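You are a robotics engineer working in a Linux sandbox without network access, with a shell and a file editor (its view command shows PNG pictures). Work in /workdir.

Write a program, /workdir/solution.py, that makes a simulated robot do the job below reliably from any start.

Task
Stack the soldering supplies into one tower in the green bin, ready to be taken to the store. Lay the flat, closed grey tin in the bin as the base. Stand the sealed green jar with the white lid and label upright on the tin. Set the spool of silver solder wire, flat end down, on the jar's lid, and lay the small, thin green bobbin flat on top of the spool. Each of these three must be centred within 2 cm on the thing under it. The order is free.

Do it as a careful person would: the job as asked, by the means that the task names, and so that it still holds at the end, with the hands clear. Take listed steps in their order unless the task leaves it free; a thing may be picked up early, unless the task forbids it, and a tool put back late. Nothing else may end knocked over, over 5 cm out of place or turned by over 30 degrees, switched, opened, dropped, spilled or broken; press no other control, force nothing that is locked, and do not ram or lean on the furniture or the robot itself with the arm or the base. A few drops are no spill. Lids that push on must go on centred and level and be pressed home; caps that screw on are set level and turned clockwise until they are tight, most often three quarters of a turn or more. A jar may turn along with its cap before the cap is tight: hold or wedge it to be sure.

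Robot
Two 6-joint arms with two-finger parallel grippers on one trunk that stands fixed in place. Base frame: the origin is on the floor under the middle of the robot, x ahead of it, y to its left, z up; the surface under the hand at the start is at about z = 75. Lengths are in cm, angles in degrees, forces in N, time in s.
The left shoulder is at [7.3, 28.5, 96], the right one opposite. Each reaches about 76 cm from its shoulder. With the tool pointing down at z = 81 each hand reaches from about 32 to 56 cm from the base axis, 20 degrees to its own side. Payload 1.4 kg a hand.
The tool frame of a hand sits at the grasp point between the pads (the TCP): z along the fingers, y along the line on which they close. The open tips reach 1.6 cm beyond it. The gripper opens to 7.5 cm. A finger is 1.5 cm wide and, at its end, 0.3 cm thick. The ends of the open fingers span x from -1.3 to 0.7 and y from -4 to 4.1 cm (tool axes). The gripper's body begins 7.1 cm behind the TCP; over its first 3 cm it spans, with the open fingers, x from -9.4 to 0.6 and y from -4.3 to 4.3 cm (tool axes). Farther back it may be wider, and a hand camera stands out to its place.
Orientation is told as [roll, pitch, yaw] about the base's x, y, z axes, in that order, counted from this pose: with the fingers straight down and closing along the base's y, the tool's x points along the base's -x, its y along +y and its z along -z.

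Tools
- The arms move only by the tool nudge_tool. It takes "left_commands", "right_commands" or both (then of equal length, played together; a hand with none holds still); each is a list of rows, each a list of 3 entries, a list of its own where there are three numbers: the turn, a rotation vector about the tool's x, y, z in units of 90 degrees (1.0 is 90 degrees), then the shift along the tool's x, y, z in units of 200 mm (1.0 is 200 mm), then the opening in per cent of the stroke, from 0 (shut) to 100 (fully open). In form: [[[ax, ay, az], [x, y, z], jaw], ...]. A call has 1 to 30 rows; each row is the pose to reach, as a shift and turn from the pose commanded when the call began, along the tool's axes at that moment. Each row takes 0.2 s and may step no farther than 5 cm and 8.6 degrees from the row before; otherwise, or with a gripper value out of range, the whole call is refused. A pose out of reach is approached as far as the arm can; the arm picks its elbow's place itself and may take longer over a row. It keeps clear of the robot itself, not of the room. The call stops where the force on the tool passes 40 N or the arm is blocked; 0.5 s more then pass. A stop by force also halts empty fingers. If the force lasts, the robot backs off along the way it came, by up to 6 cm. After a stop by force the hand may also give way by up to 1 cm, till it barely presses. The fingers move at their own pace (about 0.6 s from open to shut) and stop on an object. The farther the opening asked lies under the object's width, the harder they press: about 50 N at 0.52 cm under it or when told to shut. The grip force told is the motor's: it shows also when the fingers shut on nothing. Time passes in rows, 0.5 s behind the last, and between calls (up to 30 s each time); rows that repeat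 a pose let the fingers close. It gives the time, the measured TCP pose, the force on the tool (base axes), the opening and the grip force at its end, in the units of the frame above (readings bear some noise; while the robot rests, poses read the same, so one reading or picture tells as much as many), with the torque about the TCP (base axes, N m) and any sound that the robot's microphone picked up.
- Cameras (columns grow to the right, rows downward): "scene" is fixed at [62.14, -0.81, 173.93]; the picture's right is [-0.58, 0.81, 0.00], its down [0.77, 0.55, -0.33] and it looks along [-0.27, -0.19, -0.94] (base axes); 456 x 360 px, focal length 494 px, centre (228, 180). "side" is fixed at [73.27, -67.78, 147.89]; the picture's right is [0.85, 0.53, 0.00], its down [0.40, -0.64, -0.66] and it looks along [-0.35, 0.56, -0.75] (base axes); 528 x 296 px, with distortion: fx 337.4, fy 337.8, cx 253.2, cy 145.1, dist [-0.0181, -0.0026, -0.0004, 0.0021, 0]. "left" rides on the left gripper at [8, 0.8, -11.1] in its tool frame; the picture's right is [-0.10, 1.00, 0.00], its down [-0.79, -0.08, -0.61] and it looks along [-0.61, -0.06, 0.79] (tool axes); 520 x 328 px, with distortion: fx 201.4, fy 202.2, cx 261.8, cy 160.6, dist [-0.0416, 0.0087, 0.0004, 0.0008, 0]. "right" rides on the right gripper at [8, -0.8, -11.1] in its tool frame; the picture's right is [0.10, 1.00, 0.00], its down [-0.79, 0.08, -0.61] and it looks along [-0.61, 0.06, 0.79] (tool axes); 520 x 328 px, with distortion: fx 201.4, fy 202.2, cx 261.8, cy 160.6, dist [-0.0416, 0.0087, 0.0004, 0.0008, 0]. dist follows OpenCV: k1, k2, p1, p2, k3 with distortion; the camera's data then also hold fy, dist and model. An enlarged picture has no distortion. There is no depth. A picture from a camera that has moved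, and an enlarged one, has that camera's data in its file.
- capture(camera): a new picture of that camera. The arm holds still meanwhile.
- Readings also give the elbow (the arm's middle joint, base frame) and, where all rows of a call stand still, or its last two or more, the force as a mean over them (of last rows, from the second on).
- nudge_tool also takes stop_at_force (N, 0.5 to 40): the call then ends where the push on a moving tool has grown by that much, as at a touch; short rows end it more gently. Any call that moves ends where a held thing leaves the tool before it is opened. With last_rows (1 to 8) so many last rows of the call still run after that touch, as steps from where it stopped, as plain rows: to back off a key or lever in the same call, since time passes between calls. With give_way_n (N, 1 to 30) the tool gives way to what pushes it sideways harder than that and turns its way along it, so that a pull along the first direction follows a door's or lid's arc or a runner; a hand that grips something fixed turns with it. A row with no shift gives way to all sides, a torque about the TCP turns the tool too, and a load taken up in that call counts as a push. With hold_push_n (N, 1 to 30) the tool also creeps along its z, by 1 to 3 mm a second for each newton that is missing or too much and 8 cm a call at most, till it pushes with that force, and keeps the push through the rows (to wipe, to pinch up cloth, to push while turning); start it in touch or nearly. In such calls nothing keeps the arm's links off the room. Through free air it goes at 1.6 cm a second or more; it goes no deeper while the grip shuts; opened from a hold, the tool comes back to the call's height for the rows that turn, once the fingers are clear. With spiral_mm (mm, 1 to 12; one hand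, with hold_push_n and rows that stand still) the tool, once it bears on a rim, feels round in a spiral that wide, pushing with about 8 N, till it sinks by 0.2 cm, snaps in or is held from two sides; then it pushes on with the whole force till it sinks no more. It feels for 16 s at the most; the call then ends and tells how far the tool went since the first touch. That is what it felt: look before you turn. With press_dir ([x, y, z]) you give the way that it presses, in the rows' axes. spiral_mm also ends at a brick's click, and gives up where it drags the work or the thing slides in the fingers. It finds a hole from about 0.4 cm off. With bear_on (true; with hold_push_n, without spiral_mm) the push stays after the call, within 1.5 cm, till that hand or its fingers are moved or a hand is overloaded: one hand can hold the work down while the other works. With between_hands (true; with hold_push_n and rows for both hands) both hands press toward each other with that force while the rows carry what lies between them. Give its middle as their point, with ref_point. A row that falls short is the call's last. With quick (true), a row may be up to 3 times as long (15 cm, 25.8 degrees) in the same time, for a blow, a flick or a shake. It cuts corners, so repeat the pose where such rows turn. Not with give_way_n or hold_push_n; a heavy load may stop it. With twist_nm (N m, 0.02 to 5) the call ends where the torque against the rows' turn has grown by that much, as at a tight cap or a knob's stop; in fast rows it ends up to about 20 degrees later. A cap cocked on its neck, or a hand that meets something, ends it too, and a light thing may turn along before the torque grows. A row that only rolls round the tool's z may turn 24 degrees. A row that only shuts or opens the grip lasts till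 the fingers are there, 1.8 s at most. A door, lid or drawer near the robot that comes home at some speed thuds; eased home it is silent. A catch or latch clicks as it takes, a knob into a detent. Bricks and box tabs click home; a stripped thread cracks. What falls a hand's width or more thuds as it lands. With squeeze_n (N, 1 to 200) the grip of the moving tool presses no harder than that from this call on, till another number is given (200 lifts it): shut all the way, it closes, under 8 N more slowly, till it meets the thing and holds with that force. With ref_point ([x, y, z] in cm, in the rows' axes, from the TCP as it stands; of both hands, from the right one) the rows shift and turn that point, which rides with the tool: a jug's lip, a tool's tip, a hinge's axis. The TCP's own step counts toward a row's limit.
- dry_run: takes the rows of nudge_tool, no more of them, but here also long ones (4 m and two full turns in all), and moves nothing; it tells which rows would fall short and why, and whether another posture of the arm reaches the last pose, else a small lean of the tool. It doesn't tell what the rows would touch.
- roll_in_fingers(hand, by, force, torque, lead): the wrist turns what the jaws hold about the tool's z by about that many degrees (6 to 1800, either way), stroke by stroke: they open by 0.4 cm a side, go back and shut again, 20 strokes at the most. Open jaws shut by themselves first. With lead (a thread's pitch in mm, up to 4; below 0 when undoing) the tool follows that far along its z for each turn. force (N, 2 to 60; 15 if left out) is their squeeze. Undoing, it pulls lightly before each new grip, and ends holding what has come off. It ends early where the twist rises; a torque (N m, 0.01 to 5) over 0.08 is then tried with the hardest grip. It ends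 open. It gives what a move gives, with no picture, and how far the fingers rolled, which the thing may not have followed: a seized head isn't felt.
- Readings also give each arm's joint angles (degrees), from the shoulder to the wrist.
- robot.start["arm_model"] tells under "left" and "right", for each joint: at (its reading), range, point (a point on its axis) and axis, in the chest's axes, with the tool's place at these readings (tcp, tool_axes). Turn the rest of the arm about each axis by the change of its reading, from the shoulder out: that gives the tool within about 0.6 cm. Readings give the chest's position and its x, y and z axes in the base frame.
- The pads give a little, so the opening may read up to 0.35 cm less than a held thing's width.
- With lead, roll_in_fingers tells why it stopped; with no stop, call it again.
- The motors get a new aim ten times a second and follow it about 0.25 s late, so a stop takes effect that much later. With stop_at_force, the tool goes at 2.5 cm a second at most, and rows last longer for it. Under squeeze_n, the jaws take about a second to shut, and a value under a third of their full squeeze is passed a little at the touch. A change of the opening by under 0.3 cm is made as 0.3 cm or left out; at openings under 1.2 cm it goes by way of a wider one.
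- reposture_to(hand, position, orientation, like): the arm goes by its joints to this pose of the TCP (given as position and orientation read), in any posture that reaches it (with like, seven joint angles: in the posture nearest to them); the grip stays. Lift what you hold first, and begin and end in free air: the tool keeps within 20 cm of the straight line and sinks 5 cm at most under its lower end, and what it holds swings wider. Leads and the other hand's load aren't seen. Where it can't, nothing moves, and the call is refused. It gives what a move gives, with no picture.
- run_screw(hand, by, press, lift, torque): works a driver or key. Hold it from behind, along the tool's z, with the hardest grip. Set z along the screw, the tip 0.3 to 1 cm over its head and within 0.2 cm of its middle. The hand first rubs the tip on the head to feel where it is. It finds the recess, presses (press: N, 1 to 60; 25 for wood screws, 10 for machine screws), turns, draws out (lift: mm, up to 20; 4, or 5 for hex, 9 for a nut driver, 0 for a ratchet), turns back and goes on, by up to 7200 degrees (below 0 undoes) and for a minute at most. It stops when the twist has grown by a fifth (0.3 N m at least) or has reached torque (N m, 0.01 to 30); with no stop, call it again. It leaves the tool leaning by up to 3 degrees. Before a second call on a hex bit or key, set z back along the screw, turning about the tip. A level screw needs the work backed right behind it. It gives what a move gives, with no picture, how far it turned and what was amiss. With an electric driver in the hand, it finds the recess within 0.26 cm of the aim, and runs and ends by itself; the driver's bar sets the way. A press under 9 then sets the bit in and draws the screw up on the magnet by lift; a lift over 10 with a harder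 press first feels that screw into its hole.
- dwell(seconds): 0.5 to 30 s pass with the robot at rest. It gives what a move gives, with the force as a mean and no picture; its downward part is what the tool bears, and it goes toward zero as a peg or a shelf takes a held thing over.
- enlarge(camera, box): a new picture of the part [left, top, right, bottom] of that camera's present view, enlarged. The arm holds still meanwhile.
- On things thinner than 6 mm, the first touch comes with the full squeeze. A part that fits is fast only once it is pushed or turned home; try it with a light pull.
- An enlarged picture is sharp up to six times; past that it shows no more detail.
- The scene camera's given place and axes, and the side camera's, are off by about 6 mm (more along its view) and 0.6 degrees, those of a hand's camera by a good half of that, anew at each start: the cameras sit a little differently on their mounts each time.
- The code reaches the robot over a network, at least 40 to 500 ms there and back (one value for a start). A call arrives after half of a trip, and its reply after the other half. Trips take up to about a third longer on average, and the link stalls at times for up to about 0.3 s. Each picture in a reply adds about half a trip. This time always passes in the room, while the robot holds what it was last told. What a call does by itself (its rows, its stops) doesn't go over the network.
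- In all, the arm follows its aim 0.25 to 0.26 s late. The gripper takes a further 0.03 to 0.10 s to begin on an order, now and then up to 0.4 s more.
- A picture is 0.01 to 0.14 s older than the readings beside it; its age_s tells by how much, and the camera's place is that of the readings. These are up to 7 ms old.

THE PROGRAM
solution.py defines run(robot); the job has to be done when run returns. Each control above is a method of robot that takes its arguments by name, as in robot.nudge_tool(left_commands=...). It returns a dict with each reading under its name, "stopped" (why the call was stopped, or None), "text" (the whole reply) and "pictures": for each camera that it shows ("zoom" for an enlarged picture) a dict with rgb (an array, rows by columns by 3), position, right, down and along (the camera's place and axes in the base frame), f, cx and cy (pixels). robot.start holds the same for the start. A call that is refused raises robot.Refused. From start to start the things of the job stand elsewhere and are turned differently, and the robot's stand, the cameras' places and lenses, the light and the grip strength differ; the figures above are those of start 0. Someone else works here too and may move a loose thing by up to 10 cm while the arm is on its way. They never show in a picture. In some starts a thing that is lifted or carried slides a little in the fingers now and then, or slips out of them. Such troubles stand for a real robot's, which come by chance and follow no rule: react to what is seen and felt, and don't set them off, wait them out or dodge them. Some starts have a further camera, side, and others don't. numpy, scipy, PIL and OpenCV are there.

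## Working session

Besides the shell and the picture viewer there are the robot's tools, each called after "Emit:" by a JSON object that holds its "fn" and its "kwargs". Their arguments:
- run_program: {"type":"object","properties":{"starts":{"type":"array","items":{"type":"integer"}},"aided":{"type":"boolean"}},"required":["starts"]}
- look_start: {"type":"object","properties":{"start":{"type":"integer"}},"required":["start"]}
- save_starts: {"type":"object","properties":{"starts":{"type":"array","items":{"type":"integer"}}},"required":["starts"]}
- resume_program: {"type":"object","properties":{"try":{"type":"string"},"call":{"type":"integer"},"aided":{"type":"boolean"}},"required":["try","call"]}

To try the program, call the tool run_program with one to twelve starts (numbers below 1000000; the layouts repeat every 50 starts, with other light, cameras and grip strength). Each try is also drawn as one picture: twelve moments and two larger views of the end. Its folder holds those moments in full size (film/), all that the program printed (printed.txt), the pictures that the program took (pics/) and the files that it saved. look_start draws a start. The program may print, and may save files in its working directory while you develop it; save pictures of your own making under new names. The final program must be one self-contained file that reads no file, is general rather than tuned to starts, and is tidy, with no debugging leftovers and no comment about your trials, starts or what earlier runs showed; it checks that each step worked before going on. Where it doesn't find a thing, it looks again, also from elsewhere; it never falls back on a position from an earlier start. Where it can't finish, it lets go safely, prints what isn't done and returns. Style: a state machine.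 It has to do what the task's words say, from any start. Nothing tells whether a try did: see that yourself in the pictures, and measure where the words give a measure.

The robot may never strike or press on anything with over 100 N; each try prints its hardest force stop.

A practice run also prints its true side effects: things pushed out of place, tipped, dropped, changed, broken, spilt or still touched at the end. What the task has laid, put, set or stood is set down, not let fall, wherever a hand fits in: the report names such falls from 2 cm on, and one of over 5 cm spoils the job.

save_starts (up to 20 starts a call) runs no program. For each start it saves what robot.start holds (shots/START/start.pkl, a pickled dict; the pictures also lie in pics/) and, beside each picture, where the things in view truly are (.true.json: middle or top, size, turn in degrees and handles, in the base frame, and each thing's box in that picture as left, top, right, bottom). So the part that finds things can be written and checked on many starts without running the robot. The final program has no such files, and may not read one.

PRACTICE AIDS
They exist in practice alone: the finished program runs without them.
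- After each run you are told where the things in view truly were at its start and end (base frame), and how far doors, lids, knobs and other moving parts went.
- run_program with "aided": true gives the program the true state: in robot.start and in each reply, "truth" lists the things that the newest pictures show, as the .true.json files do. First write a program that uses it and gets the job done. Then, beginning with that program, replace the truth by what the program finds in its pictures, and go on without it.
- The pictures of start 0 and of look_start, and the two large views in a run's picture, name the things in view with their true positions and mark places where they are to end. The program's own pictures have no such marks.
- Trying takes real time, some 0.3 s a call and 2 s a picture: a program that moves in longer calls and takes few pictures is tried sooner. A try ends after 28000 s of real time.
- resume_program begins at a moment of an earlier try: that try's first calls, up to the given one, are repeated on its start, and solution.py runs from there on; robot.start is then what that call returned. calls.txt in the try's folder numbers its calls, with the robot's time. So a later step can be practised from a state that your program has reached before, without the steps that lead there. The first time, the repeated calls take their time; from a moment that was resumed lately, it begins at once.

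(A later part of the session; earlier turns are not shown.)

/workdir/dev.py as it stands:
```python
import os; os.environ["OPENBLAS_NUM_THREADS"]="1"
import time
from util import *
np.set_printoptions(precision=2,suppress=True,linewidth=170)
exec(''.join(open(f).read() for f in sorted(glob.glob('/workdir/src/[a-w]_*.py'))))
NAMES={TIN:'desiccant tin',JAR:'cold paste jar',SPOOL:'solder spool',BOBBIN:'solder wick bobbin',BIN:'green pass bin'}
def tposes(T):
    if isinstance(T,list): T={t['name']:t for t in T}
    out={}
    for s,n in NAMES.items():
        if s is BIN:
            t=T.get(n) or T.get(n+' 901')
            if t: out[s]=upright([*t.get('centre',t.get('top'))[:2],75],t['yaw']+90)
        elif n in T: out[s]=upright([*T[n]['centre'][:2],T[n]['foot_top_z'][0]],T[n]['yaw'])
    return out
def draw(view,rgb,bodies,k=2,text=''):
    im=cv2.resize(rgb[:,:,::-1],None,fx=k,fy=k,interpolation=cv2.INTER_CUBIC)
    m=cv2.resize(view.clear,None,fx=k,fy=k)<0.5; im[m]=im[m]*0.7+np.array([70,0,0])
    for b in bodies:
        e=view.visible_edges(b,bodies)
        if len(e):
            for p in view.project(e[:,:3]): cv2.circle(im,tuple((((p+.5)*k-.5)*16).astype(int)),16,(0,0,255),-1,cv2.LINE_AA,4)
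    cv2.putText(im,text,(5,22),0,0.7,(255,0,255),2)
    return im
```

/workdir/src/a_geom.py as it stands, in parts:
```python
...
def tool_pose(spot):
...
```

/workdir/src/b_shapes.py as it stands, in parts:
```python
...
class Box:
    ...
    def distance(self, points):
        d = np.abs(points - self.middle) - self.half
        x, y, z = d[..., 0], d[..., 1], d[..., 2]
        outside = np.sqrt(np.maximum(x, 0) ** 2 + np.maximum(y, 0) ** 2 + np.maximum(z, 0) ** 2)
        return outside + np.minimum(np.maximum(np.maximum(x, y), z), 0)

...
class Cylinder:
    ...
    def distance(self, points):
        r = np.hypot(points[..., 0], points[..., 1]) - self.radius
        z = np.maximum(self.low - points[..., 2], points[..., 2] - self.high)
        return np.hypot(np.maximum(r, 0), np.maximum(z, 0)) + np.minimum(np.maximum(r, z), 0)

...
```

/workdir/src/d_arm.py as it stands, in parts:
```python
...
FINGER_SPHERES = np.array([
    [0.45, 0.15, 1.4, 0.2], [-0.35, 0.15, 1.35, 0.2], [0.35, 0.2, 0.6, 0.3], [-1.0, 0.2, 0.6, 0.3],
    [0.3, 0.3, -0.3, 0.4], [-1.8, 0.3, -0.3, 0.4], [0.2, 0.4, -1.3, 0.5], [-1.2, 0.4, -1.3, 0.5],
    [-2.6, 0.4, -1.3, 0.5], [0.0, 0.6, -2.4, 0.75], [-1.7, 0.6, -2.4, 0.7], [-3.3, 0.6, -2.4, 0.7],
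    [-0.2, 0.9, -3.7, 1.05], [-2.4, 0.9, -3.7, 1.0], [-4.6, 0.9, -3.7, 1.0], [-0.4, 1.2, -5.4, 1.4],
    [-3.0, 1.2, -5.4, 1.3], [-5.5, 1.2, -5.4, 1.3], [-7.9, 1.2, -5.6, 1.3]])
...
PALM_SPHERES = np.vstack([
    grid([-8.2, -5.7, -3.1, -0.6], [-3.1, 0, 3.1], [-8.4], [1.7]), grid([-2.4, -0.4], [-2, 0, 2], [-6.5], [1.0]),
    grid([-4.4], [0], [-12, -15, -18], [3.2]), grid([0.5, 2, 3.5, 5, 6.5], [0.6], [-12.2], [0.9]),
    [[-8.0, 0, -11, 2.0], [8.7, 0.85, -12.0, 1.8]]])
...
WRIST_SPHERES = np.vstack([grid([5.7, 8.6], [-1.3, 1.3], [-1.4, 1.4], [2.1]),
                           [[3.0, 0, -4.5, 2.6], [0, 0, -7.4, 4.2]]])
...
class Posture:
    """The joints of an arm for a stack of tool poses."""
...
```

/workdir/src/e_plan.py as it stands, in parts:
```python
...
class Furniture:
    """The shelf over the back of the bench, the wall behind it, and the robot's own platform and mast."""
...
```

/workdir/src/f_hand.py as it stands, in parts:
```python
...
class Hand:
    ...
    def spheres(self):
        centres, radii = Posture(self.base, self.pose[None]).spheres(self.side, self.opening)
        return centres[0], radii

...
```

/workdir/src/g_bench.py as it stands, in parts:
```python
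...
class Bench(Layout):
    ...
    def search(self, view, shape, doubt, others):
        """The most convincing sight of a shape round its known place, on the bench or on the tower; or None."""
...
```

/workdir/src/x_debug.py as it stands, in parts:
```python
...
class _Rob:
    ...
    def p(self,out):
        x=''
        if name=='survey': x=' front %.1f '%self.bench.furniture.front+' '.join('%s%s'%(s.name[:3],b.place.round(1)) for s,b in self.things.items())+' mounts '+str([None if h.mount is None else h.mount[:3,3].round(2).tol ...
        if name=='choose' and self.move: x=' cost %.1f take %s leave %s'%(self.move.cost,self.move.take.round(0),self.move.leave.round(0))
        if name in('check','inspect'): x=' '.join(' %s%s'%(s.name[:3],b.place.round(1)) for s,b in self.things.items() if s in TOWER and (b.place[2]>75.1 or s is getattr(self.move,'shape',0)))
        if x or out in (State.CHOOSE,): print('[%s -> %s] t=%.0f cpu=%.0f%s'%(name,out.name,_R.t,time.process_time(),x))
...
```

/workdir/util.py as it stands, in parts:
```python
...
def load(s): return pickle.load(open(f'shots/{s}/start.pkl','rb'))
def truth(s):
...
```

```bash
cd /workdir && cat > t_dry.py <<'E'
from dev import *
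import re
d=pickle.load(open('runs/015_start61/dry.pkl','rb'))
rows=[]
F=Furniture(20)
for side,base,spot,jaw,r in d:
    t=r['text']
    if 'every row' in t: bad=0;sh=0
    elif "meet the robot" in t:
        m=re.search(r'row (\d) \(row (\d): the arm.*short by ([\d.]+) cm and ([\d.]+)',t); bad=int(m.group(2));sh=float(m.group(3))
    else: continue
    P=Posture(base,tool_pose(spot[None]));c,rr=P.spheres(side,7.5*jaw/100)
    g=(F.solids[3].distance(c)-rr)[0];g2=(F.solids[4].distance(c)-rr)[0]
    rows.append((bad,sh,side,jaw,*spot[:5],P.roll[0],g.min(),g.argmin(),g2.min(),P.stretch[0],*P.wrist[0],*P.cuff[0]))
A=np.array(rows);np.set_printoptions(precision=1,suppress=True,linewidth=200,threshold=100000)
print('bad sh side jaw x y z yaw lean roll gap arg gapmast stretch wrist cuff')
B=A[A[:,0]>0];print(B[np.argsort(B[:,10])])
G=A[A[:,0]==0];print(G[np.argsort(G[:,10])][:25])
print(len(FINGER_SPHERES)*2,len(PALM_SPHERES),len(WRIST_SPHERES))
E
python3 t_dry.py
```

```text
bad sh side jaw x y z yaw lean roll gap arg gapmast stretch wrist cuff
[[   2.     3.9   -1.   100.    19.3   -4.5   82.    90.2   24.2   28.4   -1.8   12.    11.8   23.8   19.4   -7.3   99.    18.    -9.6  105.9]
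 [   2.     2.6   -1.   100.    22.7  -14.7   79.5  122.5    8.2   75.1   -1.6   18.    13.9   22.3   21.6  -13.1   96.6   21.4  -13.3  104. ]
 [   2.     1.9    1.   100.    23.4    8.7   79.5 -123.6    7.2  -68.2   -1.5   37.    11.9   27.1   22.1    6.8   96.5   21.9    7.   103.9]
 [   2.     2.7   -1.    87.    20.1   -8.7   79.7  161.4   15.7  106.1   -1.4   17.    12.    25.6   20.4   -8.8   96.9   20.7   -8.3  104.3]
 [   2.     2.     1.   100.    20.9    7.2   81.5  -92.3   18.9  -35.6   -0.8   34.    12.8   24.3   20.9    8.5   98.7   19.8   10.1  105.8]
 [   2.     1.8    1.   100.    19.8    8.7   84.2 -131.9   10.8  -72.    -0.8   27.     9.6   26.6   19.     7.8  101.3   18.8    8.2  108.7]
 [   2.     1.     1.    57.    21.9  -12.5   80.3 -164.3    9.3  -92.8   -0.7   37.     5.7   44.3   20.3  -13.    97.4   20.4  -13.   104.8]
 [   2.     1.9    1.    87.    19.4  -10.    85.1 -130.7   -2.1  -53.7   -0.7   27.     3.7   45.    16.1  -13.8  101.5   16.1  -14.   108.9]
 [   2.     4.1   -1.    57.    19.9    7.7   80.8  115.    17.    44.8   -0.7   14.     6.6   37.3   20.2    7.1   98.    19.7    5.6  105.3]
 [   2.     1.6   -1.   100.    19.9   -9.4   83.   -37.2   26.7 -102.3   -0.6   31.     6.1   26.5   17.1   -7.3   99.8   17.4   -6.7  107.2]
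 [   2.     1.6    1.   100.    20.3   20.7   83.1  -68.3    7.7  -31.4   -0.6   31.    17.5   19.7   21.1   18.8  100.2   20.4   19.3  107.5]
 [   2.     1.7    1.    87.    19.2   -9.1   83.  -156.8   23.9  -89.2   -0.4   30.     7.2   40.7   21.7   -8.1   99.9   21.7   -8.   107.3]
 [   2.     3.5   -1.    57.    20.4    3.1   81.   114.7   12.1   46.7   -0.4   17.     7.4   34.9   20.1    3.8   98.2   19.7    2.8  105.5]
 [   2.     1.9   -1.   100.    21.6  -24.8   80.4   90.4   17.4   74.    -0.3   15.    18.4   16.3   21.6  -25.6   97.6   21.   -25.8  105. ]
 [   2.     1.1   -1.   100.    19.6   -8.    85.1   46.9   30.5  -12.    -0.1    9.    12.    19.8   16.4  -11.4  101.6   14.6  -14.6  108.1]
 [   2.     2.7    1.     0.    20.9    8.3   81.9 -126.1    1.5  -62.8   -0.1   37.    10.    27.7   18.5    5.1   98.6   18.5    5.1  106. ]
 [   2.     2.8    1.   100.    23.5   24.8   76.6 -108.6   12.8  -90.1   -0.1   37.    18.3   17.    23.3   24.2   93.8   23.3   24.2  101.2]
 [   2.     3.1   -1.    57.    19.4   -5.8   79.8  145.7   37.4  100.5   -0.    14.    12.9   27.5   24.8   -9.6   95.7   25.4   -9.   103.1]
 [   2.     1.2    1.     0.    21.4   -2.6   77.8 -158.7   27.6 -101.2    0.    37.    10.3   35.7   24.9   -1.3   94.5   25.3   -1.8  101.9]
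 [   2.     4.6   -1.    87.    21.1  -39.1   76.7   66.4    1.6   84.6    0.2   15.    20.8   16.3   22.6  -35.5   93.5   22.6  -35.5  100.9]
 [   2.     1.1    1.    87.    19.5   14.1   81.4  -21.1   13.8   27.4    0.2   34.    14.4   20.2   19.8   14.    98.6   18.8   15.2  105.8]
 [   2.     1.5   -1.     0.    19.4   -7.5   83.1  161.5   12.3  100.9    0.2   14.    10.3   27.    18.7   -7.3  100.3   18.8   -7.   107.7]
 [   2.     1.    -1.    87.    20.2  -36.    84.5  -64.9   16.8  -42.5    0.3   28.    14.6   17.3   20.   -35.4  101.7   18.5  -34.8  109. ]
 [   2.     1.1    1.    57.    20.9   -1.2   84.7 -129.3   -7.   -55.8    0.3   33.     5.2   38.2   16.9   -6.2  100.6   17.    -6.7  108. ]
 [   2.     1.8   -1.    87.    19.2    3.6   83.6   44.3   -6.2  -20.6    0.4   12.     8.1   42.    23.6    7.9   99.6   23.9    8.6  107. ]
 [   2.     2.4   -1.    57.    20.     6.    83.4   86.1   22.4   17.2    0.4   12.     7.9   33.7   19.9    3.7  100.4   18.9    1.2  107.3]
 [   2.     2.7    1.    57.    21.2    1.    78.8 -115.4   33.4  -57.     0.5   37.    12.    26.3   23.5    6.    95.1   22.2    7.8  102.2]
 [   2.     0.4    1.   100.    19.4    1.9   82.6   24.6    9.3   86.     0.5   12.     6.6   31.2   20.9    2.6   99.7   20.8    2.7  107.1]
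 [   2.     2.     1.    57.    22.5   11.1   78.6 -113.    20.9  -66.7    0.5   37.    14.6   22.4   23.2   12.8   95.7   22.5   13.5  103. ]
 [   2.     2.1   -1.    87.    21.7    3.8   79.6   65.5    7.     0.3    0.6   15.     8.1   37.5   22.6    5.9   96.7   22.2    5.1  104. ]
 [   2.     0.5   -1.    87.    20.4  -32.    85.4 -104.7   12.1  -93.8    0.6   27.    16.4   18.8   20.2  -32.8  102.6   20.3  -32.8  110. ]
 [   2.     1.6   -1.     0.    23.1    2.7   78.5  147.    16.9   85.3    0.6   18.     9.3   35.4   23.6    2.3   95.7   23.5    2.2  103.1]
 [   2.     1.    -1.    87.    22.6  -16.    79.    96.    13.1   54.1    0.7   18.    15.7   20.4   22.5  -15.5   96.2   21.8  -16.2  103.6]
 [   2.     2.4    1.    57.    21.3   31.6   80.4  -71.6   16.4  -78.7    0.8   34.    17.5   15.7   21.1   32.    97.6   20.7   32.   105. ]
 [   2.     5.5   -1.    87.    19.6  -38.6   81.5  -20.9    7.8   10.1    0.8   34.    17.1   18.1   21.6  -39.4   98.6   20.7  -38.9  105.9]
 [   2.     1.3   -1.   100.    23.2  -13.9   76.9   73.6   31.9   33.9    0.9   15.    16.6   14.7   21.8  -18.8   93.3   19.2  -20.7  100. ]
 [   2.     5.3    1.     0.    19.2    8.5   80.6 -109.8   26.2  -55.     0.9   36.    12.4   21.2   20.3   11.7   97.5   19.2   13.2  104.6]
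 [   2.     1.6    1.    57.    21.9   35.3   80.8   96.    -6.8   58.7    0.9   18.    20.2   19.4   21.3   41.6   96.8   21.6   41.9  104.1]
 [   2.     3.4   -1.     0.    19.2  -20.1   82.3   56.8   14.1   19.2    1.1   15.    17.9   16.9   19.3  -19.9   99.5   18.   -20.9  106.7]
 [   2.     2.2    1.    57.    21.6   34.2   80.4  -85.8   20.9 -108.1    1.2   34.    18.    17.8   21.4   36.    97.5   22.2   36.3  104.9]
 [   2.     2.7   -1.     0.    19.6    3.2   83.6   80.4   36.7   12.6    1.2   65.    10.    25.2   18.6   -3.1   99.5   16.7   -7.1  105.6]
 [   2.     2.5   -1.     0.    19.3  -21.2   85.   106.1   -6.3   54.1    1.2   14.    13.6   21.2   17.6  -15.2  101.    17.9  -14.9  108.4]
 [   2.     1.9   -1.    57.    19.8  -37.8   84.8  -53.2    8.   -20.9    1.3   28.    15.2   19.8   21.   -39.4  101.9   20.2  -38.9  109.2]
 [   2.     4.     1.    57.    21.6  -11.7   77.1  -67.1    7.9    2.2    1.3   47.     6.5   43.9   22.4  -13.6   94.2   22.   -12.7  101.5]
 [   2.     1.4   -1.     0.    20.7  -16.1   80.7  143.6   25.1  110.4    1.4   18.    16.5   22.    23.2  -18.    97.6   24.1  -17.3  104.9]
 [   2.     3.2    1.     0.    19.6   37.8   82.4  105.2   17.7   77.9    1.5   14.    15.4   17.    19.9   37.    99.5   19.4   36.8  106.9]
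 [   2.     1.9   -1.     0.    19.9   -8.7   84.5  129.5    8.5   68.4    1.5   11.    10.4   27.    18.7   -7.2  101.6   18.5   -7.6  108.9]
 [   2.     3.3    1.     0.    20.8   11.7   78.7 -110.3   38.5  -72.     1.7   44.    16.    18.3   23.2   18.2   94.4   22.    19.   101.7]
 [   2.     6.1   -1.    87.    24.9  -27.6   83.3   -1.1   27.1   -9.2    1.7   65.    18.8   14.8   21.2  -27.5  100.1   18.   -28.   106.7]
 [   2.     3.1    1.     0.    19.8    2.1   81.9  -91.9    7.2  -26.1    1.8   34.     8.7   32.1   19.7   -0.2   99.    19.3    0.5  106.3]
 [   2.     2.3   -1.     0.    20.1  -14.4   80.2   45.2    0.8   -2.3    1.8   47.    14.    24.6   23.   -11.4   96.9   23.   -11.5  104.3]
 [   2.     1.7   -1.     0.    21.7    5.6   81.2   92.1   44.    24.8    1.8   47.    10.8   25.6   22.    -2.8   96.2   19.7   -6.8  102. ]
 [   2.     5.5   -1.    87.    19.7  -31.7   83.4  -20.5    2.   -10.7    1.9   31.    17.5   19.2   23.3  -33.   100.1   23.1  -33.   107.5]
 [   2.     2.     1.     0.    22.3    8.7   78.1  -78.4    6.3  -23.5    2.    47.    11.7   27.2   22.8    6.2   95.1   22.4    6.8  102.5]
 [   2.     3.2    1.     0.    19.    19.6   83.5   63.1   -4.4   81.9    2.    12.    14.2   18.3   21.6   24.7   99.7   21.7   24.6  107.1]
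 [   2.     1.9   -1.     0.    20.9  -13.2   81.2   96.4   20.4   49.6    2.1   47.    15.1   20.1   21.1  -14.9   98.3   19.9  -16.1  105.5]
 [   2.     4.5   -1.   100.    21.5  -27.3   82.1   23.4   10.5   12.3    2.2   15.    18.5   17.3   22.7  -26.8   99.2   21.4  -27.   106.5]
 [   2.     1.2   -1.    57.    22.5   -8.4   78.7   86.9   -8.6   27.3    2.3   47.    10.    32.6   22.8   -1.6   94.5   23.3   -0.7  101.8]
 [   2.     1.2    1.     0.    21.7   11.3   79.2  -59.5   -1.    -7.9    2.4   47.    12.5   28.2   24.1    7.2   95.8   24.2    7.1  103.2]
 [   2.     1.    -1.    57.    19.9  -21.6   84.2   23.     0.2   -6.4    2.6    9.    17.6   22.2   23.9  -19.9  100.8   23.9  -19.9  108.2]
 [   2.     5.9   -1.    57.    22.1  -36.2   84.4  -40.5   26.6  -22.     2.7   34.    14.7   14.9   19.4  -33.9  101.2   16.5  -33.   107.9]
 [   2.     4.2    1.   100.    21.7   24.4   79.7   -9.3    4.5    8.6    2.7   65.    18.3   18.9   24.8   24.    96.6   24.2   24.1  104. ]
 [   2.     5.8    1.     0.    21.5   25.9   82.8  -28.    20.4  -13.8    2.7   65.    19.2   14.7   20.1   26.7   99.9   17.6   27.2  106.8]
 [   2.     2.1    1.     0.    19.2   21.8   85.8  -71.6    7.2  -34.9    2.7   28.    17.9   20.3   19.9   19.7  102.9   19.3   20.1  110.2]
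 [   2.     1.1   -1.     0.    20.3  -36.1   83.   -92.9    7.9  -62.7    2.7   34.    15.5   18.1   20.2  -38.2  100.1   19.8  -38.   107.5]
 [   2.     0.5    1.     0.    22.1   28.5   80.6  -61.2    7.5  -49.6    2.7   47.    18.5   17.4   23.1   26.6   97.7   22.5   26.7  105.1]
 [   2.     1.7    1.     0.    21.     8.2   81.9  -94.5    8.2  -36.1    2.8   47.    11.6   27.2   20.8    6.2   99.    20.3    6.9  106.3]
 [   2.     1.3   -1.   100.    20.9  -31.5   85.6  -20.8   -3.1  -11.1    3.3   23.    18.1   22.9   25.8  -33.4  102.    26.2  -33.5  109.4]
 [   2.     4.1   -1.    57.    23.2  -31.7   82.3  -18.5   10.5  -11.9    4.2   65.    17.8   18.6   24.4  -32.1   99.5   23.1  -31.9  106.8]
 [   2.     5.4    1.    57.    22.    27.6   85.1   -7.9   14.6    0.7    4.7   31.    18.6   18.3   22.    27.6  102.3   20.2   27.9  109.5]]
[[   0.     0.     1.    87.    26.2   -5.5   82.6 -134.9   -7.3  -66.1    0.4   37.     6.8   42.6   21.6  -10.1   98.6   21.8  -10.4  105.9]
 [   0.     0.    -1.   100.    21.1   -1.1   83.4  133.8   25.    75.2    0.5   11.    11.2   31.3   23.2   -3.3  100.3   22.8   -3.9  107.7]
 [   0.     0.     1.    87.    19.9    2.    82.1    7.    25.5   74.8    0.6   15.     4.    29.4   16.7    1.6   99.    16.4    2.4  106.3]
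 [   0.     0.     1.   100.    19.6   25.5   84.2   22.9   23.1   46.3    0.6   12.    15.8   15.    17.3   24.5  101.2   15.5   25.4  108.4]
 [   0.     0.     1.   100.    21.5   10.6   82.9   32.4   27.4   92.5    0.7   15.     7.1   25.4   18.4    8.6   99.7   18.5    8.5  107.1]
 [   0.     0.     1.   100.    22.1  -11.8   80.5    5.9   19.    75.6    0.7   65.     6.1   42.9   20.9  -11.9   97.7   20.7  -11.4  105. ]
 [   0.     0.    -1.    87.    21.5   -6.7   84.2   52.4   33.4   -4.2    0.7   12.    13.5   19.6   18.1  -11.   100.5   15.9  -14.4  106.7]
 [   0.     0.     1.    57.    27.6   25.    81.4   49.1   30.9   71.5    0.8   65.    17.8   19.5   24.4   21.4   97.9   23.3   21.9  105.2]
 [   0.     0.    -1.     0.    21.1   -4.4   85.5  -16.7   39.8  -90.4    0.8   65.     4.3   29.6   14.1   -2.3  101.1   14.1   -2.3  108.5]
 [   0.     0.     1.    87.    23.4  -12.4   82.5  -57.1   29.    10.2    0.8   65.     6.7   37.4   21.1   -8.9   99.2   19.8   -5.6  105.7]
 [   0.     0.     1.    57.    23.5   36.2   78.5  -40.4    8.9  -55.1    0.8   65.    19.8   18.3   24.8   35.    95.7   24.2   34.9  103. ]
 [   0.     0.    -1.   100.    30.3  -19.9   77.1  -24.1   25.   -49.1    0.9   65.    17.4   21.    27.6  -18.6   94.    25.7  -19.6  101.1]
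 [   0.     0.     1.     0.    23.4    7.7   83.6 -150.2   -3.6  -87.3    0.9   37.    10.2   28.4   18.7    5.    99.9   18.7    5.   107.3]
 [   0.     0.     1.    57.    22.4   11.2   84.8 -150.2   -5.   -87.7    0.9   33.    11.    25.7   17.3    8.3  101.    17.3    8.3  108.4]
 [   0.     0.    -1.    87.    24.8  -20.5   80.1  -18.3   16.2  -44.7    0.9   65.    15.9   19.4   24.4  -20.4   97.3   23.1  -21.   104.6]
 [   0.     0.     1.    87.    26.1   34.8   82.6  -20.3   27.5  -37.2    0.9   65.    16.2   16.5   22.5   36.1   99.4   20.    35.2  106.3]
 [   0.     0.     1.   100.    29.6   29.5   77.7   36.6   29.9   41.5    0.9   65.    18.9   16.3   26.    26.8   94.3   23.3   27.3  101.2]
 [   0.     0.     1.     0.    31.6   -8.1   78.2   16.1   30.4   75.9    1.    65.     9.3   42.2   27.1   -9.3   94.7   26.7   -8.5  102.1]
 [   0.     0.     1.     0.    22.4   15.6   77.2   61.4    3.1   93.4    1.    65.    14.7   20.1   24.1   18.7   94.1   24.1   18.7  101.5]
 [   0.     0.    -1.     0.    29.9  -34.8   85.1    1.4   37.3   14.     1.    65.    15.9   16.    23.3  -35.   101.    19.1  -33.8  106.9]
 [   0.     0.     1.     0.    24.2   30.2   82.5  -38.8   26.1  -43.9    1.2   65.    17.    15.5   21.6   32.3   99.4   19.3   31.9  106.4]
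 [   0.     0.    -1.   100.    25.4   -8.1   78.7   58.    41.7    9.8    1.2   65.    15.1   15.2   21.3  -14.7   94.    17.9  -18.1   99.6]
 [   0.     0.    -1.    57.    24.2   -3.1   78.7   53.2   14.7   -2.7    1.2   65.    11.2   29.5   24.2   -3.    95.9   23.2   -4.6  103.1]
 [   0.     0.    -1.   100.    27.5  -35.5   76.3  -46.9   19.5  -33.2    1.2   65.    21.3   17.6   26.5  -34.4   93.5   24.5  -34.   100.6]
 [   0.     0.    -1.    87.    22.5  -14.1   84.   129.9    8.8   81.3    1.2   14.    13.8   24.4   21.3  -12.7  101.1   21.2  -12.8  108.5]]
38 28 10
```

```bash
cd /workdir && cat > t_dry2.py <<'E'
from dev import *
import re
d=pickle.load(open('runs/015_start61/dry.pkl','rb'))
F=Furniture(20);R=[]
for side,base,spot,jaw,r in d:
    t=r['text']
    if 'every row' in t: bad=0
    elif "meet the robot" in t: bad=1
    else: continue
    S=np.linspace([*(spot[:2]+[4,0]),92,*spot[3:]],spot,12)
    P=Posture(base,tool_pose(S));c,rr=P.spheres(side,7.5*jaw/100)
    R.append((bad,c,rr,spot,P.stretch.min(),jaw))
bad=np.array([r[0] for r in R])
for front in (15.5,16.5,17.5,18.5):
  for top in (86.5,88,90,92,94,96):
    B=Box([-9,-44.5,78],[front,44.5,top])
    g=np.array([(B.distance(c[:,:60])-rr[:60]).min() for _,c,rr,*_ in R])
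    ths=np.arange(-3,5,.1);err=[((g<t)!=bad).sum() for t in ths];t=ths[np.argmin(err)]
    print(front,top,min(err),round(t,1),'worst bad',np.sort(g[bad==1])[-6:].round(1),'least good',np.sort(g[bad==0])[:4].round(1))
E
python3 t_dry2.py; python3 - <<'E'
import sys;sys.path.insert(0,'/workdir')
from dev import *
for s in range(50):
    P=tposes(truth(s))
    o=[(k.name,p[:2,3].round(1)) for k,p in P.items() if p[0,3]<29]
    if o: print(s,o)
E
```

```text
15.5 86.5 39 1.1 worst bad [3.  3.3 4.  4.7 4.8 5.9] least good [0.4 0.5 0.6 0.6]
15.5 88 43 0.7 worst bad [2.3 3.2 4.  4.2 4.7 5.1] least good [-0.6 -0.2 -0.1  0. ]
15.5 90 45 0.0 worst bad [2.3 3.  3.7 4.  4.2 4.3] least good [-1.6 -1.3 -1.1 -0.9]
15.5 92 50 0.0 worst bad [2.3 2.9 3.  3.  4.  4.1] least good [-3.3 -2.2 -2.2 -2.1]
15.5 94 51 -0.3 worst bad [2.3 2.5 2.8 2.9 4.  4. ] least good [-3.3 -2.9 -2.6 -2.3]
15.5 96 52 0.2 worst bad [2.2 2.3 2.5 2.9 4.  4. ] least good [-4.1 -2.9 -2.6 -2.4]
16.5 86.5 36 0.0 worst bad [2.1 2.3 3.  3.8 3.8 5.1] least good [-0.5 -0.3 -0.2 -0.2]
16.5 88 42 -0.1 worst bad [1.5 2.2 3.  3.3 3.7 4.2] least good [-0.9 -0.9 -0.8 -0.8]
16.5 90 45 -0.8 worst bad [1.3 2.  2.7 3.  3.2 3.5] least good [-2.1 -1.9 -1.8 -1.6]
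16.5 92 49 -1.0 worst bad [1.3 1.9 2.1 2.2 3.  3.1] least good [-3.6 -2.7 -2.6 -2.3]
16.5 94 51 -1.3 worst bad [1.3 1.5 1.8 1.9 3.  3. ] least good [-4.3 -3.9 -3.5 -3.2]
16.5 96 51 -0.8 worst bad [1.3 1.3 1.5 1.9 3.  3. ] least good [-5.1 -3.9 -3.6 -3.3]
17.5 86.5 34 -0.9 worst bad [1.3 1.3 2.  2.9 2.9 4.1] least good [-1.2 -0.8 -0.8 -0.8]
17.5 88 39 -1.1 worst bad [0.7 1.2 2.  2.3 2.7 3.4] least good [-1.8 -1.6 -1.5 -1.5]
17.5 90 43 -2.0 worst bad [0.3 1.1 1.7 2.  2.2 2.5] least good [-2.6 -2.4 -2.3 -2.1]
17.5 92 47 -2.0 worst bad [0.3 0.9 1.2 1.5 2.  2.1] least good [-3.6 -3.3 -3.1 -2.9]
17.5 94 52 -3.0 worst bad [0.3 0.5 0.8 0.9 2.  2. ] least good [-5.3 -4.2 -4.2 -4.1]
17.5 96 51 -2.3 worst bad [0.3 0.4 0.5 0.9 2.  2. ] least good [-5.3 -4.9 -4.6 -4.3]
18.5 86.5 34 -1.4 worst bad [0.5 0.7 1.  1.9 1.9 3.2] least good [-1.8 -1.7 -1.6 -1.6]
18.5 88 36 -1.9 worst bad [-0.3  0.2  1.   1.4  1.7  2.6] least good [-2.3 -2.2 -2.2 -2.1]
18.5 90 43 -2.7 worst bad [-0.7  0.1  0.7  1.   1.2  1.5] least good [-2.9 -2.9 -2.8 -2.8]
18.5 92 45 -3.0 worst bad [-0.7 -0.1  0.4  1.   1.1  1.1] least good [-4.1 -3.9 -3.8 -3.6]
18.5 94 50 -3.0 worst bad [-0.7 -0.5 -0.2 -0.1  1.   1. ] least good [-5.6 -4.7 -4.6 -4.3]
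18.5 96 51 -3.0 worst bad [-0.7 -0.5 -0.2 -0.1  1.   1. ] least good [-6.3 -5.9 -5.5 -5.2]
8 [('spool', array([26.6, 29. ]))]
11 [('bobbin', array([23.7, -3.9]))]
12 [('spool', array([23.8, 36.9]))]
15 [('bobbin', array([ 28.3, -19.4]))]
18 [('spool', array([26.1, 35.5]))]
25 [('bobbin', array([24.6,  2.6]))]
27 [('spool', array([27.9, 17.3]))]
30 [('spool', array([27.7, 14. ]))]
36 [('spool', array([28.9, 34.1])), ('bobbin', array([28.7,  6.3]))]
38 [('spool', array([28.8, 39.4]))]
40 [('bobbin', array([27.8, 13.6]))]
43 [('jar', array([23.9, -2. ])), ('spool', array([22.6, 11.7]))]
45 [('bobbin', array([23.1, -5.6]))]
46 [('bobbin', array([ 27.9, -28.5]))]
```

```bash
cd /workdir && for d in runs/01[1-4]_start*; do f=$d/debug.txt; [ -f $f ] || f=$d/printed.txt; grep -B1 -E "jaws 0.0" $f | grep "to(1)" | sed -E 's/.*err (\[[^]]*\]) ([0-9.]+).*/\1 \2/' ; done | tr -d '[]' | python3 -c "
import sys,numpy as np
A=np.array([[float(x) for x in l.split()] for l in sys.stdin]);print(len(A));n=np.linalg.norm(A[:,:3],axis=1);print(np.sort(n)[-25:].round(1));print(np.sort(A[:,2])[[0,1,2,3]],np.sort(A[:,2])[-15:]);print(np.sort(A[:,3])[-15:])"
grep -h TEXT runs/01[1-4]_start*/debug.txt | cut -c1-250 | sed -E 's/[0-9.]+/#/g' | sort | uniq -c | sort -rn | head; grep -c TEXT runs/014*/debug.txt; grep -vE "look" runs/014_start62/debug.txt | sed -E 's/ +/ /g' | cut -c1-170
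```

```text
144
[0.3 0.3 0.3 0.4 0.4 0.4 0.4 0.4 0.4 0.4 0.4 0.4 0.4 0.5 0.5 0.6 0.7 1.5
 1.6 1.6 1.8 1.8 1.8 1.9 1.9]
[-0.4 -0.3 -0.2 -0.2] [0.4 0.4 0.4 0.5 0.5 0.6 0.6 1.5 1.6 1.6 1.7 1.8 1.8 1.9 1.9]
[0.6 0.6 0.6 0.6 0.6 0.6 0.7 0.7 0.7 0.7 0.7 0.7 0.8 0.9 0.9]
     35    TEXT left joints allow a turn about the tool's z of: [#, -#] / chest position: [-#, #, #] / chest axes: [[#, #, #], [#, #, #], [#, #, #]]
      2    TEXT right joints allow a turn about the tool's z of: [#, -#] / chest position: [#, -#, #] / chest axes: [[#, #, #], [#, #, #], [#, #, #]] / stopped in row # (right hand): the held thing left the tool; the commanded
      2    TEXT left joints allow a turn about the tool's z of: [#, -#] / chest position: [-#, #, #] / chest axes: [[#, #, #], [#, #, #], [#, #, #]] / stopped in row # (left hand): the held thing left the tool; the commande
      2    TEXT eft joints allow a turn about the tool's z of: [#, -#] / chest position: [#, -#, #] / chest axes: [[#, #, #], [#, #, #], [#, #, #]] / stopped in row # (left hand): the held thing left the tool; the commanded
      2    TEXT  / right joints allow a turn about the tool's z of: [#, -#] / chest position: [#, -#, #] / chest axes: [[#, #, #], [#, #, #], [#, #, #]] / stopped in row # (right hand): the held thing left the tool; the com
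      1    TEXT right joints allow a turn about the tool's z of: [#, -#] / chest position: [#, -#, #] / chest axes: [[#, #, #], [#, #, #], [#, #, #]] / stopped in row # (right hand): the held thing left the tool; the comman
      1    TEXT right hand out of reach, approached as far as the arm can: row # (row #: the arm can't take that pose from this posture; short by # cm and # degrees) / right joints allow a turn about the tool's z of: [#, -#] / chest position: [#,
      1    TEXT left joints allow a turn about the tool's z of: [#, -#] / chest position: [-#, #, #] / chest axes: [[#, #, #], [#, #, #], [#, #, #]] / stopped in row # (left hand): the held thing left the tool; the command
      1    TEXT left joints allow a turn about the tool's z of: [#, -#] / chest position: [#, -#, #] / chest axes: [[#, #, #], [#, #, #], [#, #, #]] / stopped in row # (left hand): the held thing left the tool; the commande
      1    TEXT ght hand out of reach, approached as far as the arm can: row # (row #: the arm can't take that pose from this posture; short by # cm and # degrees) / right joints allow a turn about the tool's z of: [#, -#] / chest position: [-#
runs/014_start56/debug.txt:1
runs/014_start57/debug.txt:1
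runs/014_start58/debug.txt:0
runs/014_start59/debug.txt:1
runs/014_start60/debug.txt:3
runs/014_start61/debug.txt:35
runs/014_start62/debug.txt:0
runs/014_start63/debug.txt:3
runs/014_start64/debug.txt:0
runs/014_start65/debug.txt:0
 #1 l to(1) [26. 50. 95. 35. 5. 0.] err [-0. -0.1 -0.3] 0.8 lead [ 0. 0.1 -0.2] [-0.1 -0.2 0.3]
 #2 r to(2) [ 26. -50. 95. -35. 5. 0.] err [ 0.2 -0.1 -0.2] 0.4 lead [ 0.1 -0.2 0.1] [ 0.2 0. -0.1]
 #5 l to(1) [ 31. 23. 92. -15.7 8. 0. ] err [ 0.1 0.2 -0.2] 0.4 lead [ 0.3 -0.3 0.2] [-0. -0.4 -0.1]
 #7 l to(1) [26. 50. 95. 35. 5. 0.] err [ 0.1 -0.1 -0.1] 0.8 lead [-0.1 0.2 -0.1] [0.2 0. 0.6]
 #8 r to(1) [28.5 10.1 92. 60.7 19.5 0. ] err [-0.1 0.1 -0. ] 0.3 lead [-0.1 0.1 -0.3] [-0.3 0.2 0.6]
[survey -> CHOOSE] t=24 cpu=2 front 20.0 bin[50.3 29.6 75. ] tra[44.9 65. 75. ] tin[36. 13.2 75. ] spo[23.7 36.7 75. ] bob[32.7 2.8 75. ] jar[32.2 27.6 75. ] mounts [[8.4
left hand, tin: set it on the tower
[choose -> APPROACH] t=24 cpu=2 cost 2.6 take [ 36. 14. 77. -55. 20. 0.] leave [48. 29. 77. 4. 20. 0.]
 #10 r to(1) [ 26. -50. 95. -35. 5. 0.] err [-0. -0.1 -0.2] 0.4 lead [-0. -0. 0.1] [ 0.1 0.3 -0.4]
 #11 l to(1) [ 34.9 14. 85. -54.6 20. 0. ] err [-0. 0. -0.1] 0.3 lead [ 0.3 -0.4 -0.1] [-0.6 -0.3 -0.8]
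 #13 l to(1) [ 35.8 13.5 80.1 -54.6 20. 0. ] err [-0.2 0.2 -0.3] 0.6 lead [-0.3 -0.2 -0.4] [-0.2 0.6 0.1]
 #14 l to(1) [ 35.8 13.5 78.8 -54.6 20. 0. ] err [-0. -0.1 -0.1] 0.3 lead [-0.3 -0.1 -0.2] [-0. 0.5 0.3]
 #16 l to(1) [ 35.8 13.5 78.4 -54.8 20. 0. ] err [ 0. -0.1 0.1] 0.4 lead [-0.3 0. -0.3] [ 0. 0.5 -0.1]
 #17 l to(1) [ 35.8 13.5 77.3 -54.8 20. 0. ] err [-0. -0.1 0. ] 0.2 lead [-0.3 0.1 -0.4] [ 0.2 0.5 -0.2]
 #18 l to(1) [ 35.8 13.5 76.7 -54.8 20. 0. ] err [-0. -0. 0.4] 0.2 lead [-0.2 0.1 -0.8] [ 0.2 0.6 -0.4]
 #19 jaws 0.0 -> 5.42 F37.4 z77.12
 #20 l to(1) [ 35.9 13.5 80.1 -54.8 20.2 0.3] err [-0.1 0. -0. ] 0.1 lead [ 0.5 -0.4 0.7] [-0.7 -0.8 -0.1]
 #21 l to(2) [47.3 29.4 85. 3.7 20.2 0. ] err [-0.2 0.2 -0.2] 0.4 lead [ 0.2 0. -0. ] [ 0.2 -0. 0.7]
 #23 l to(1) [48.3 29.6 85.1 3.7 20.4 0. ] err [-0.2 0. -0.2] 0.3 lead [0.3 0.2 0. ] [ 0.4 0.2 -0.1]
 #24 l to(1) [48.3 29.6 83.6 3.7 20.4 0. ] err [0.2 0.1 0.2] 0.2 lead [ 0. 0.1 -0.2] [ 0.3 -0. -0.2]
 #26 l to(1) [48.4 29.7 83.1 3.7 20.5 0. ] err [0.2 0. 0.2] 0.1 lead [-0.2 0.1 -0.5] [ 0.3 0.1 -0.3]
 #27 l to(1) [48.4 29.7 78.9 3.7 20.5 0. ] err [-0. -0. -0.] 0.5 lead [-0.1 0.2 -0.4] [0.2 0.3 0.1]
 #28 l to(1) [48.4 29.7 77.7 3.7 20.5 0. ] err [-0. 0. -0.] 0.3 lead [-0.1 0.1 -0.4] [0.1 0.1 0.3]
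 #29 down [0.09 0.02 0.03] [-0.2 0.1 0.1]
 #30 jaws 7.5 -> 7.49 F0.0 z77.51
 #31 l to(1) [48.6 29.8 80.4 3.8 20.8 0.4] err [-0. -0.1 -0. ] 0.1 lead [0.4 0. 0.8] [-0.1 -1. 0.1]
 #32 l to(1) [47.3 29.5 88.2 3.7 20. 0. ] err [-0.1 0. -0.2] 0.3 lead [ 0.4 -0.3 0.9] [-0.4 -0.7 0.2]
[check -> CHOOSE] t=71 cpu=3 tin[48.8 29. 75.4]
left hand, jar: set it on the tower
[choose -> APPROACH] t=71 cpu=3 cost 0.1 take [32. 28. 78. -6. 20. 0.] leave [48. 29. 80. -2. 20. 0.]
 #34 l to(1) [30.9 27.8 87. -6. 20. 0. ] err [ 0.2 -0.1 0. ] 0.6 lead [-0.3 -0.1 0. ] [-0.2 0.1 -0.7]
 #36 l to(1) [31.7 27.7 85. -6. 20. 0. ] err [-0.1 0.1 -0.2] 0.4 lead [-0.2 -0. -0.3] [-0.1 0.5 -0.3]
 #37 l to(1) [31.7 27.7 83.7 -6. 20. 0. ] err [-0. -0. -0.1] 0.4 lead [-0.2 0. -0.2] [-0.1 0.3 0. ]
 #39 l to(1) [31.7 27.7 83.3 -6. 20. 0. ] err [ 0.1 -0. 0.1] 0.2 lead [-0.3 0. -0.3] [-0.1 0.4 0.2]
 #40 l to(1) [31.7 27.7 79. -6. 20. 0. ] err [-0. 0.1 -0.1] 0.2 lead [-0.3 -0. -0.2] [-0. 0.4 0. ]
 #41 l to(1) [31.7 27.7 78.4 -6. 20. 0. ] err [0. 0. 0.1] 0.2 lead [-0.3 -0. -0.3] [-0. 0.5 0.1]
 #42 jaws 0.0 -> 6.10 F35.3 z78.42
 #43 l to(1) [31.7 27.7 81.4 -6.2 20.1 0.1] err [-0.1 0.1 -0. ] 0.3 lead [ 1.7 -0.3 1.3] [-0.4 -3.7 0.1]
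 #44 l to(2) [47.5 29. 86.4 -2. 20.1 0. ] err [-0.2 0.1 -0. ] 0.4 lead [1.4 0.1 1.3] [ 0.1 -3.2 0.6]
 #46 l to(1) [48.4 29.1 86.5 -2. 19.8 0. ] err [-0.1 0.1 -0.1] 0.6 lead [1.4 0.1 1.4] [ 0. -3.4 0.3]
 #47 l to(1) [48.4 29.1 85. -2. 19.8 0. ] err [0.3 0.1 0.5] 0.4 lead [1.1 0.1 1. ] [-0.2 -3. 0.2]
 #49 l to(1) [48.3 29.2 84.6 -2. 19.7 0. ] err [-0. 0. 0.] 0.3 lead [1.1 0.1 1. ] [-0.3 -2.9 -0. ]
 #50 l to(1) [48.3 29.2 81.8 -2. 19.7 0. ] err [-0. 0. 0.1] 0.3 lead [1.1 0. 0.9] [-0.3 -2.7 -0.3]
 #51 l to(1) [48.3 29.2 80.6 -2. 19.7 0. ] err [ 0. -0. 0.1] 0.3 lead [1.1 0.1 0.8] [-0.2 -2.4 -0.1]
 #52 down [-0.19 -0.03 -0.07] [-0.2 -0.3 -0.1]
 #53 jaws 7.5 -> 7.49 F0.1 z79.45
 #54 l to(1) [48.1 29.2 85.5 -2.2 18.7 -0.2] err [-0.1 -0. -0.2] 0.1 lead [0.4 0.1 0.9] [-0.1 -1. -0.2]
 #55 l to(1) [47.5 29. 89.9 -2. 20. 0. ] err [-0. 0. -0.1] 0.2 lead [ 0.2 -0.1 0.9] [ 0.1 -1.1 0.1]
[check -> CHOOSE] t=113 cpu=4 tin[48.8 28.9 75.4] jar[48.5 29. 76.8]
left hand, spool: set it on the tower
[choose -> APPROACH] t=113 cpu=4 cost 1.0 take [24. 36. 78. 78. 20. 0.] leave [48. 29. 86. -2. 20. 0.]
 #57 l to(1) [22.7 36.1 85. 78.1 20. 0. ] err [ 0. -0. -0.] 0.2 lead [-0.4 0.1 0. ] [0.1 0.3 0.5]
 #59 l to(1) [23.9 36.9 82.7 78.1 20. 0. ] err [-0.2 -0.1 -0.3] 0.5 lead [-0.2 -0.1 -0.2] [-0.6 0.6 0.3]
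 #60 l to(1) [23.9 36.9 81.4 78.1 20. 0. ] err [-0.1 0. 0.1] 0.5 lead [-0.1 -0.1 -0.3] [-0.5 0.2 0.2]
 #62 l to(1) [23.9 36.9 81. 78.1 20. 0. ] err [-0. -0. -0.1] 0.1 lead [-0.1 -0.1 -0.2] [-0.5 0.2 0.3]
 #63 l to(1) [23.9 36.9 78.5 78.1 20. 0. ] err [0.1 0.1 0. ] 0.3 lead [-0.2 -0.2 -0.2] [-0.6 0.4 0.1]
 #64 l to(1) [23.9 36.9 77.9 78.1 20. 0. ] err [ 0. 0. -0.] 0.2 lead [-0.2 -0.2 -0.2] [-0.6 0.4 -0.1]
 #65 jaws 0.0 -> 5.83 F33.8 z77.83
 #66 l to(1) [23.9 36.9 80.8 78.3 20. 0.1] err [-0. -0. 0.1] 0.3 lead [0.9 0.2 0.5] [ 0.3 -1.4 0.1]
 #67 l to(2) [47.2 29.1 91.6 -2.1 20. 0. ] err [-0.1 -0. -0. ] 0.4 lead [ 0.6 -0.2 0.6] [-0.1 -1.4 -0.6]
 #69 l to(1) [48.2 29.1 88.8 -2.1 19.4 0. ] err [0.1 0.2 0. ] 0.3 lead [ 0.8 -0.2 0.6] [ 0.1 -1.9 -0.3]
 #70 l to(1) [48.2 29.1 87.3 -2.1 19.4 0. ] err [ 0.3 -0.1 0.4] 1.0 lead [ 0.5 -0.2 0.2] [-0.1 -1. 0.1]
 #72 l to(1) [48.3 29.1 86.8 -2.1 19.1 0. ] err [ 0.1 -0.1 -0.1] 0.4 lead [ 0.4 -0. 0.2] [-0.2 -0.7 0.3]
 #73 l to(1) [48.3 29.1 86.2 -2.1 19.1 0. ] err [-0.2 0. 0. ] 0.6 lead [ 0.6 -0.1 0.2] [-0.2 -1.3 0.2]
 #74 down [ 0.03 -0.03 -0.03] [ 0.1 -0.3 -0.1]
 #75 jaws 7.5 -> 7.49 F0.1 z85.65
 #76 l to(1) [48.4 29.1 90. -1.9 18.9 -0.1] err [-0.1 -0. -0.1] 0.1 lead [ 0.3 -0. 0.8] [-0.1 -1. 0.1]
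 #77 l to(1) [47.2 29. 93.8 -2.1 20. 0. ] err [-0.1 0. 0.1] 0.4 lead [ 0.2 -0.1 0.7] [-0.1 -0.9 0.1]
[check -> CHOOSE] t=154 cpu=5 tin[48.7 29. 75.4] jar[48.5 29. 76.8] spo[48.7 28.9 83.1]
left hand, bobbin: set it on the tower
[choose -> APPROACH] t=154 cpu=5 cost 0.0 take [ 33. 3. 77. -45. 20. 0.] leave [48. 29. 89. -2. 20. 0.]
 #79 l to(1) [ 31.8 3.6 85. -44.8 20. 0. ] err [ 0.1 0.1 -0.1] 0.3 lead [ 0.1 -0.3 -0.1] [-0.1 -0.6 0.1]
 #81 l to(1) [ 32.5 2.8 79.6 -44.8 20. 0. ] err [-0.1 0.2 -0.1] 0.5 lead [-0.3 0. -0.5] [0.1 0.7 0.2]
 #82 l to(1) [ 32.5 2.8 78.3 -44.8 20. 0. ] err [-0. 0. -0.1] 0.4 lead [-0.3 -0. -0.5] [-0.1 0.4 0.3]
 #84 l to(1) [ 32.6 2.8 77.9 -44.8 20. 0. ] err [-0. 0. -0.1] 0.3 lead [-0.2 -0. -0.4] [0.1 0.4 0.2]
 #85 l to(1) [ 32.6 2.8 77.3 -44.8 20. 0. ] err [ 0. -0.1 0. ] 0.3 lead [-0.3 0.1 -0.4] [0.3 0.5 0. ]
 #86 l to(1) [ 32.6 2.8 76.7 -44.8 20. 0. ] err [-0. -0.1 0.5] 0.3 lead [-0.2 0.2 -0.9] [0.6 0.6 0. ]
 #87 jaws 0.0 -> 4.27 F34.8 z77.23
 #88 l to(1) [ 32.6 2.6 80.2 -44.8 20.4 -0.3] err [ 0. -0. -0.2] 0.2 lead [ 0.3 -0.3 0.9] [-0.8 -1. 0.1]
 #89 l to(2) [47.5 28.9 93.8 -1.8 20.4 0. ] err [ 0. -0.1 0. ] 0.3 lead [ 0.1 0.1 -0.2] [-0.2 0.2 -0. ]
 #91 l to(1) [48.5 29. 92.2 -1.8 20.6 0. ] err [-0. 0.2 -0.2] 0.2 lead [-0.1 0.1 -0.5] [0.2 0.6 0. ]
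 #92 l to(1) [48.5 29. 90.7 -1.8 20.6 0. ] err [0.1 0.1 0.2] 0.3 lead [-0.2 0. -0.7] [0. 0.8 0.2]
 #94 l to(1) [48.4 29. 90.2 -1.8 21. 0. ] err [-0.1 0.1 -0.1] 0.6 lead [-0.1 -0. -0.5] [0. 0.2 0.1]
 #95 l to(1) [48.4 29. 89.6 -1.8 21. 0. ] err [ 0. -0. -0.2] 0.1 lead [-0.1 -0. -0.4] [0. 0.3 0.2]
 #96 down [-0.03 0.03 -0. ] [-0.1 0.2 -0. ]
 #97 jaws 6.5 -> 6.48 F0.0 z89.22
 #98 l to(1) [48.5 29. 91.6 -1.9 21.4 -0.1] err [ 0. -0.1 -0.1] 0.5 lead [0.2 0. 0.9] [-0. -1.4 0.1]
 #99 l to(1) [47.3 28.9 94.7 -1.8 20. 0. ] err [-0.1 0. 0.1] 0.0 lead [ 0.2 -0.1 0.7] [ 0. -0.9 0.1]
[check -> CHOOSE] t=194 cpu=6 tin[48.6 29. 75.4] jar[48.4 29.1 76.8] spo[48.7 28.2 83.1] bob[48.7 28.2 87.1]
 #101 l to(1) [26. 50. 95. 35. 5. 0.] err [ 0. -0.1 -0.1] 0.6 lead [ 0. 0.2 -0.1] [-0.1 -0.1 -0.1]
[inspect -> FINISH] t=198 cpu=7 tin[48.6 29. 75.4] jar[48.4 29.1 76.8] spo[48.7 28.2 83.1] bob[48.7 28.2 87.1]
The tower stands in the bin.
```

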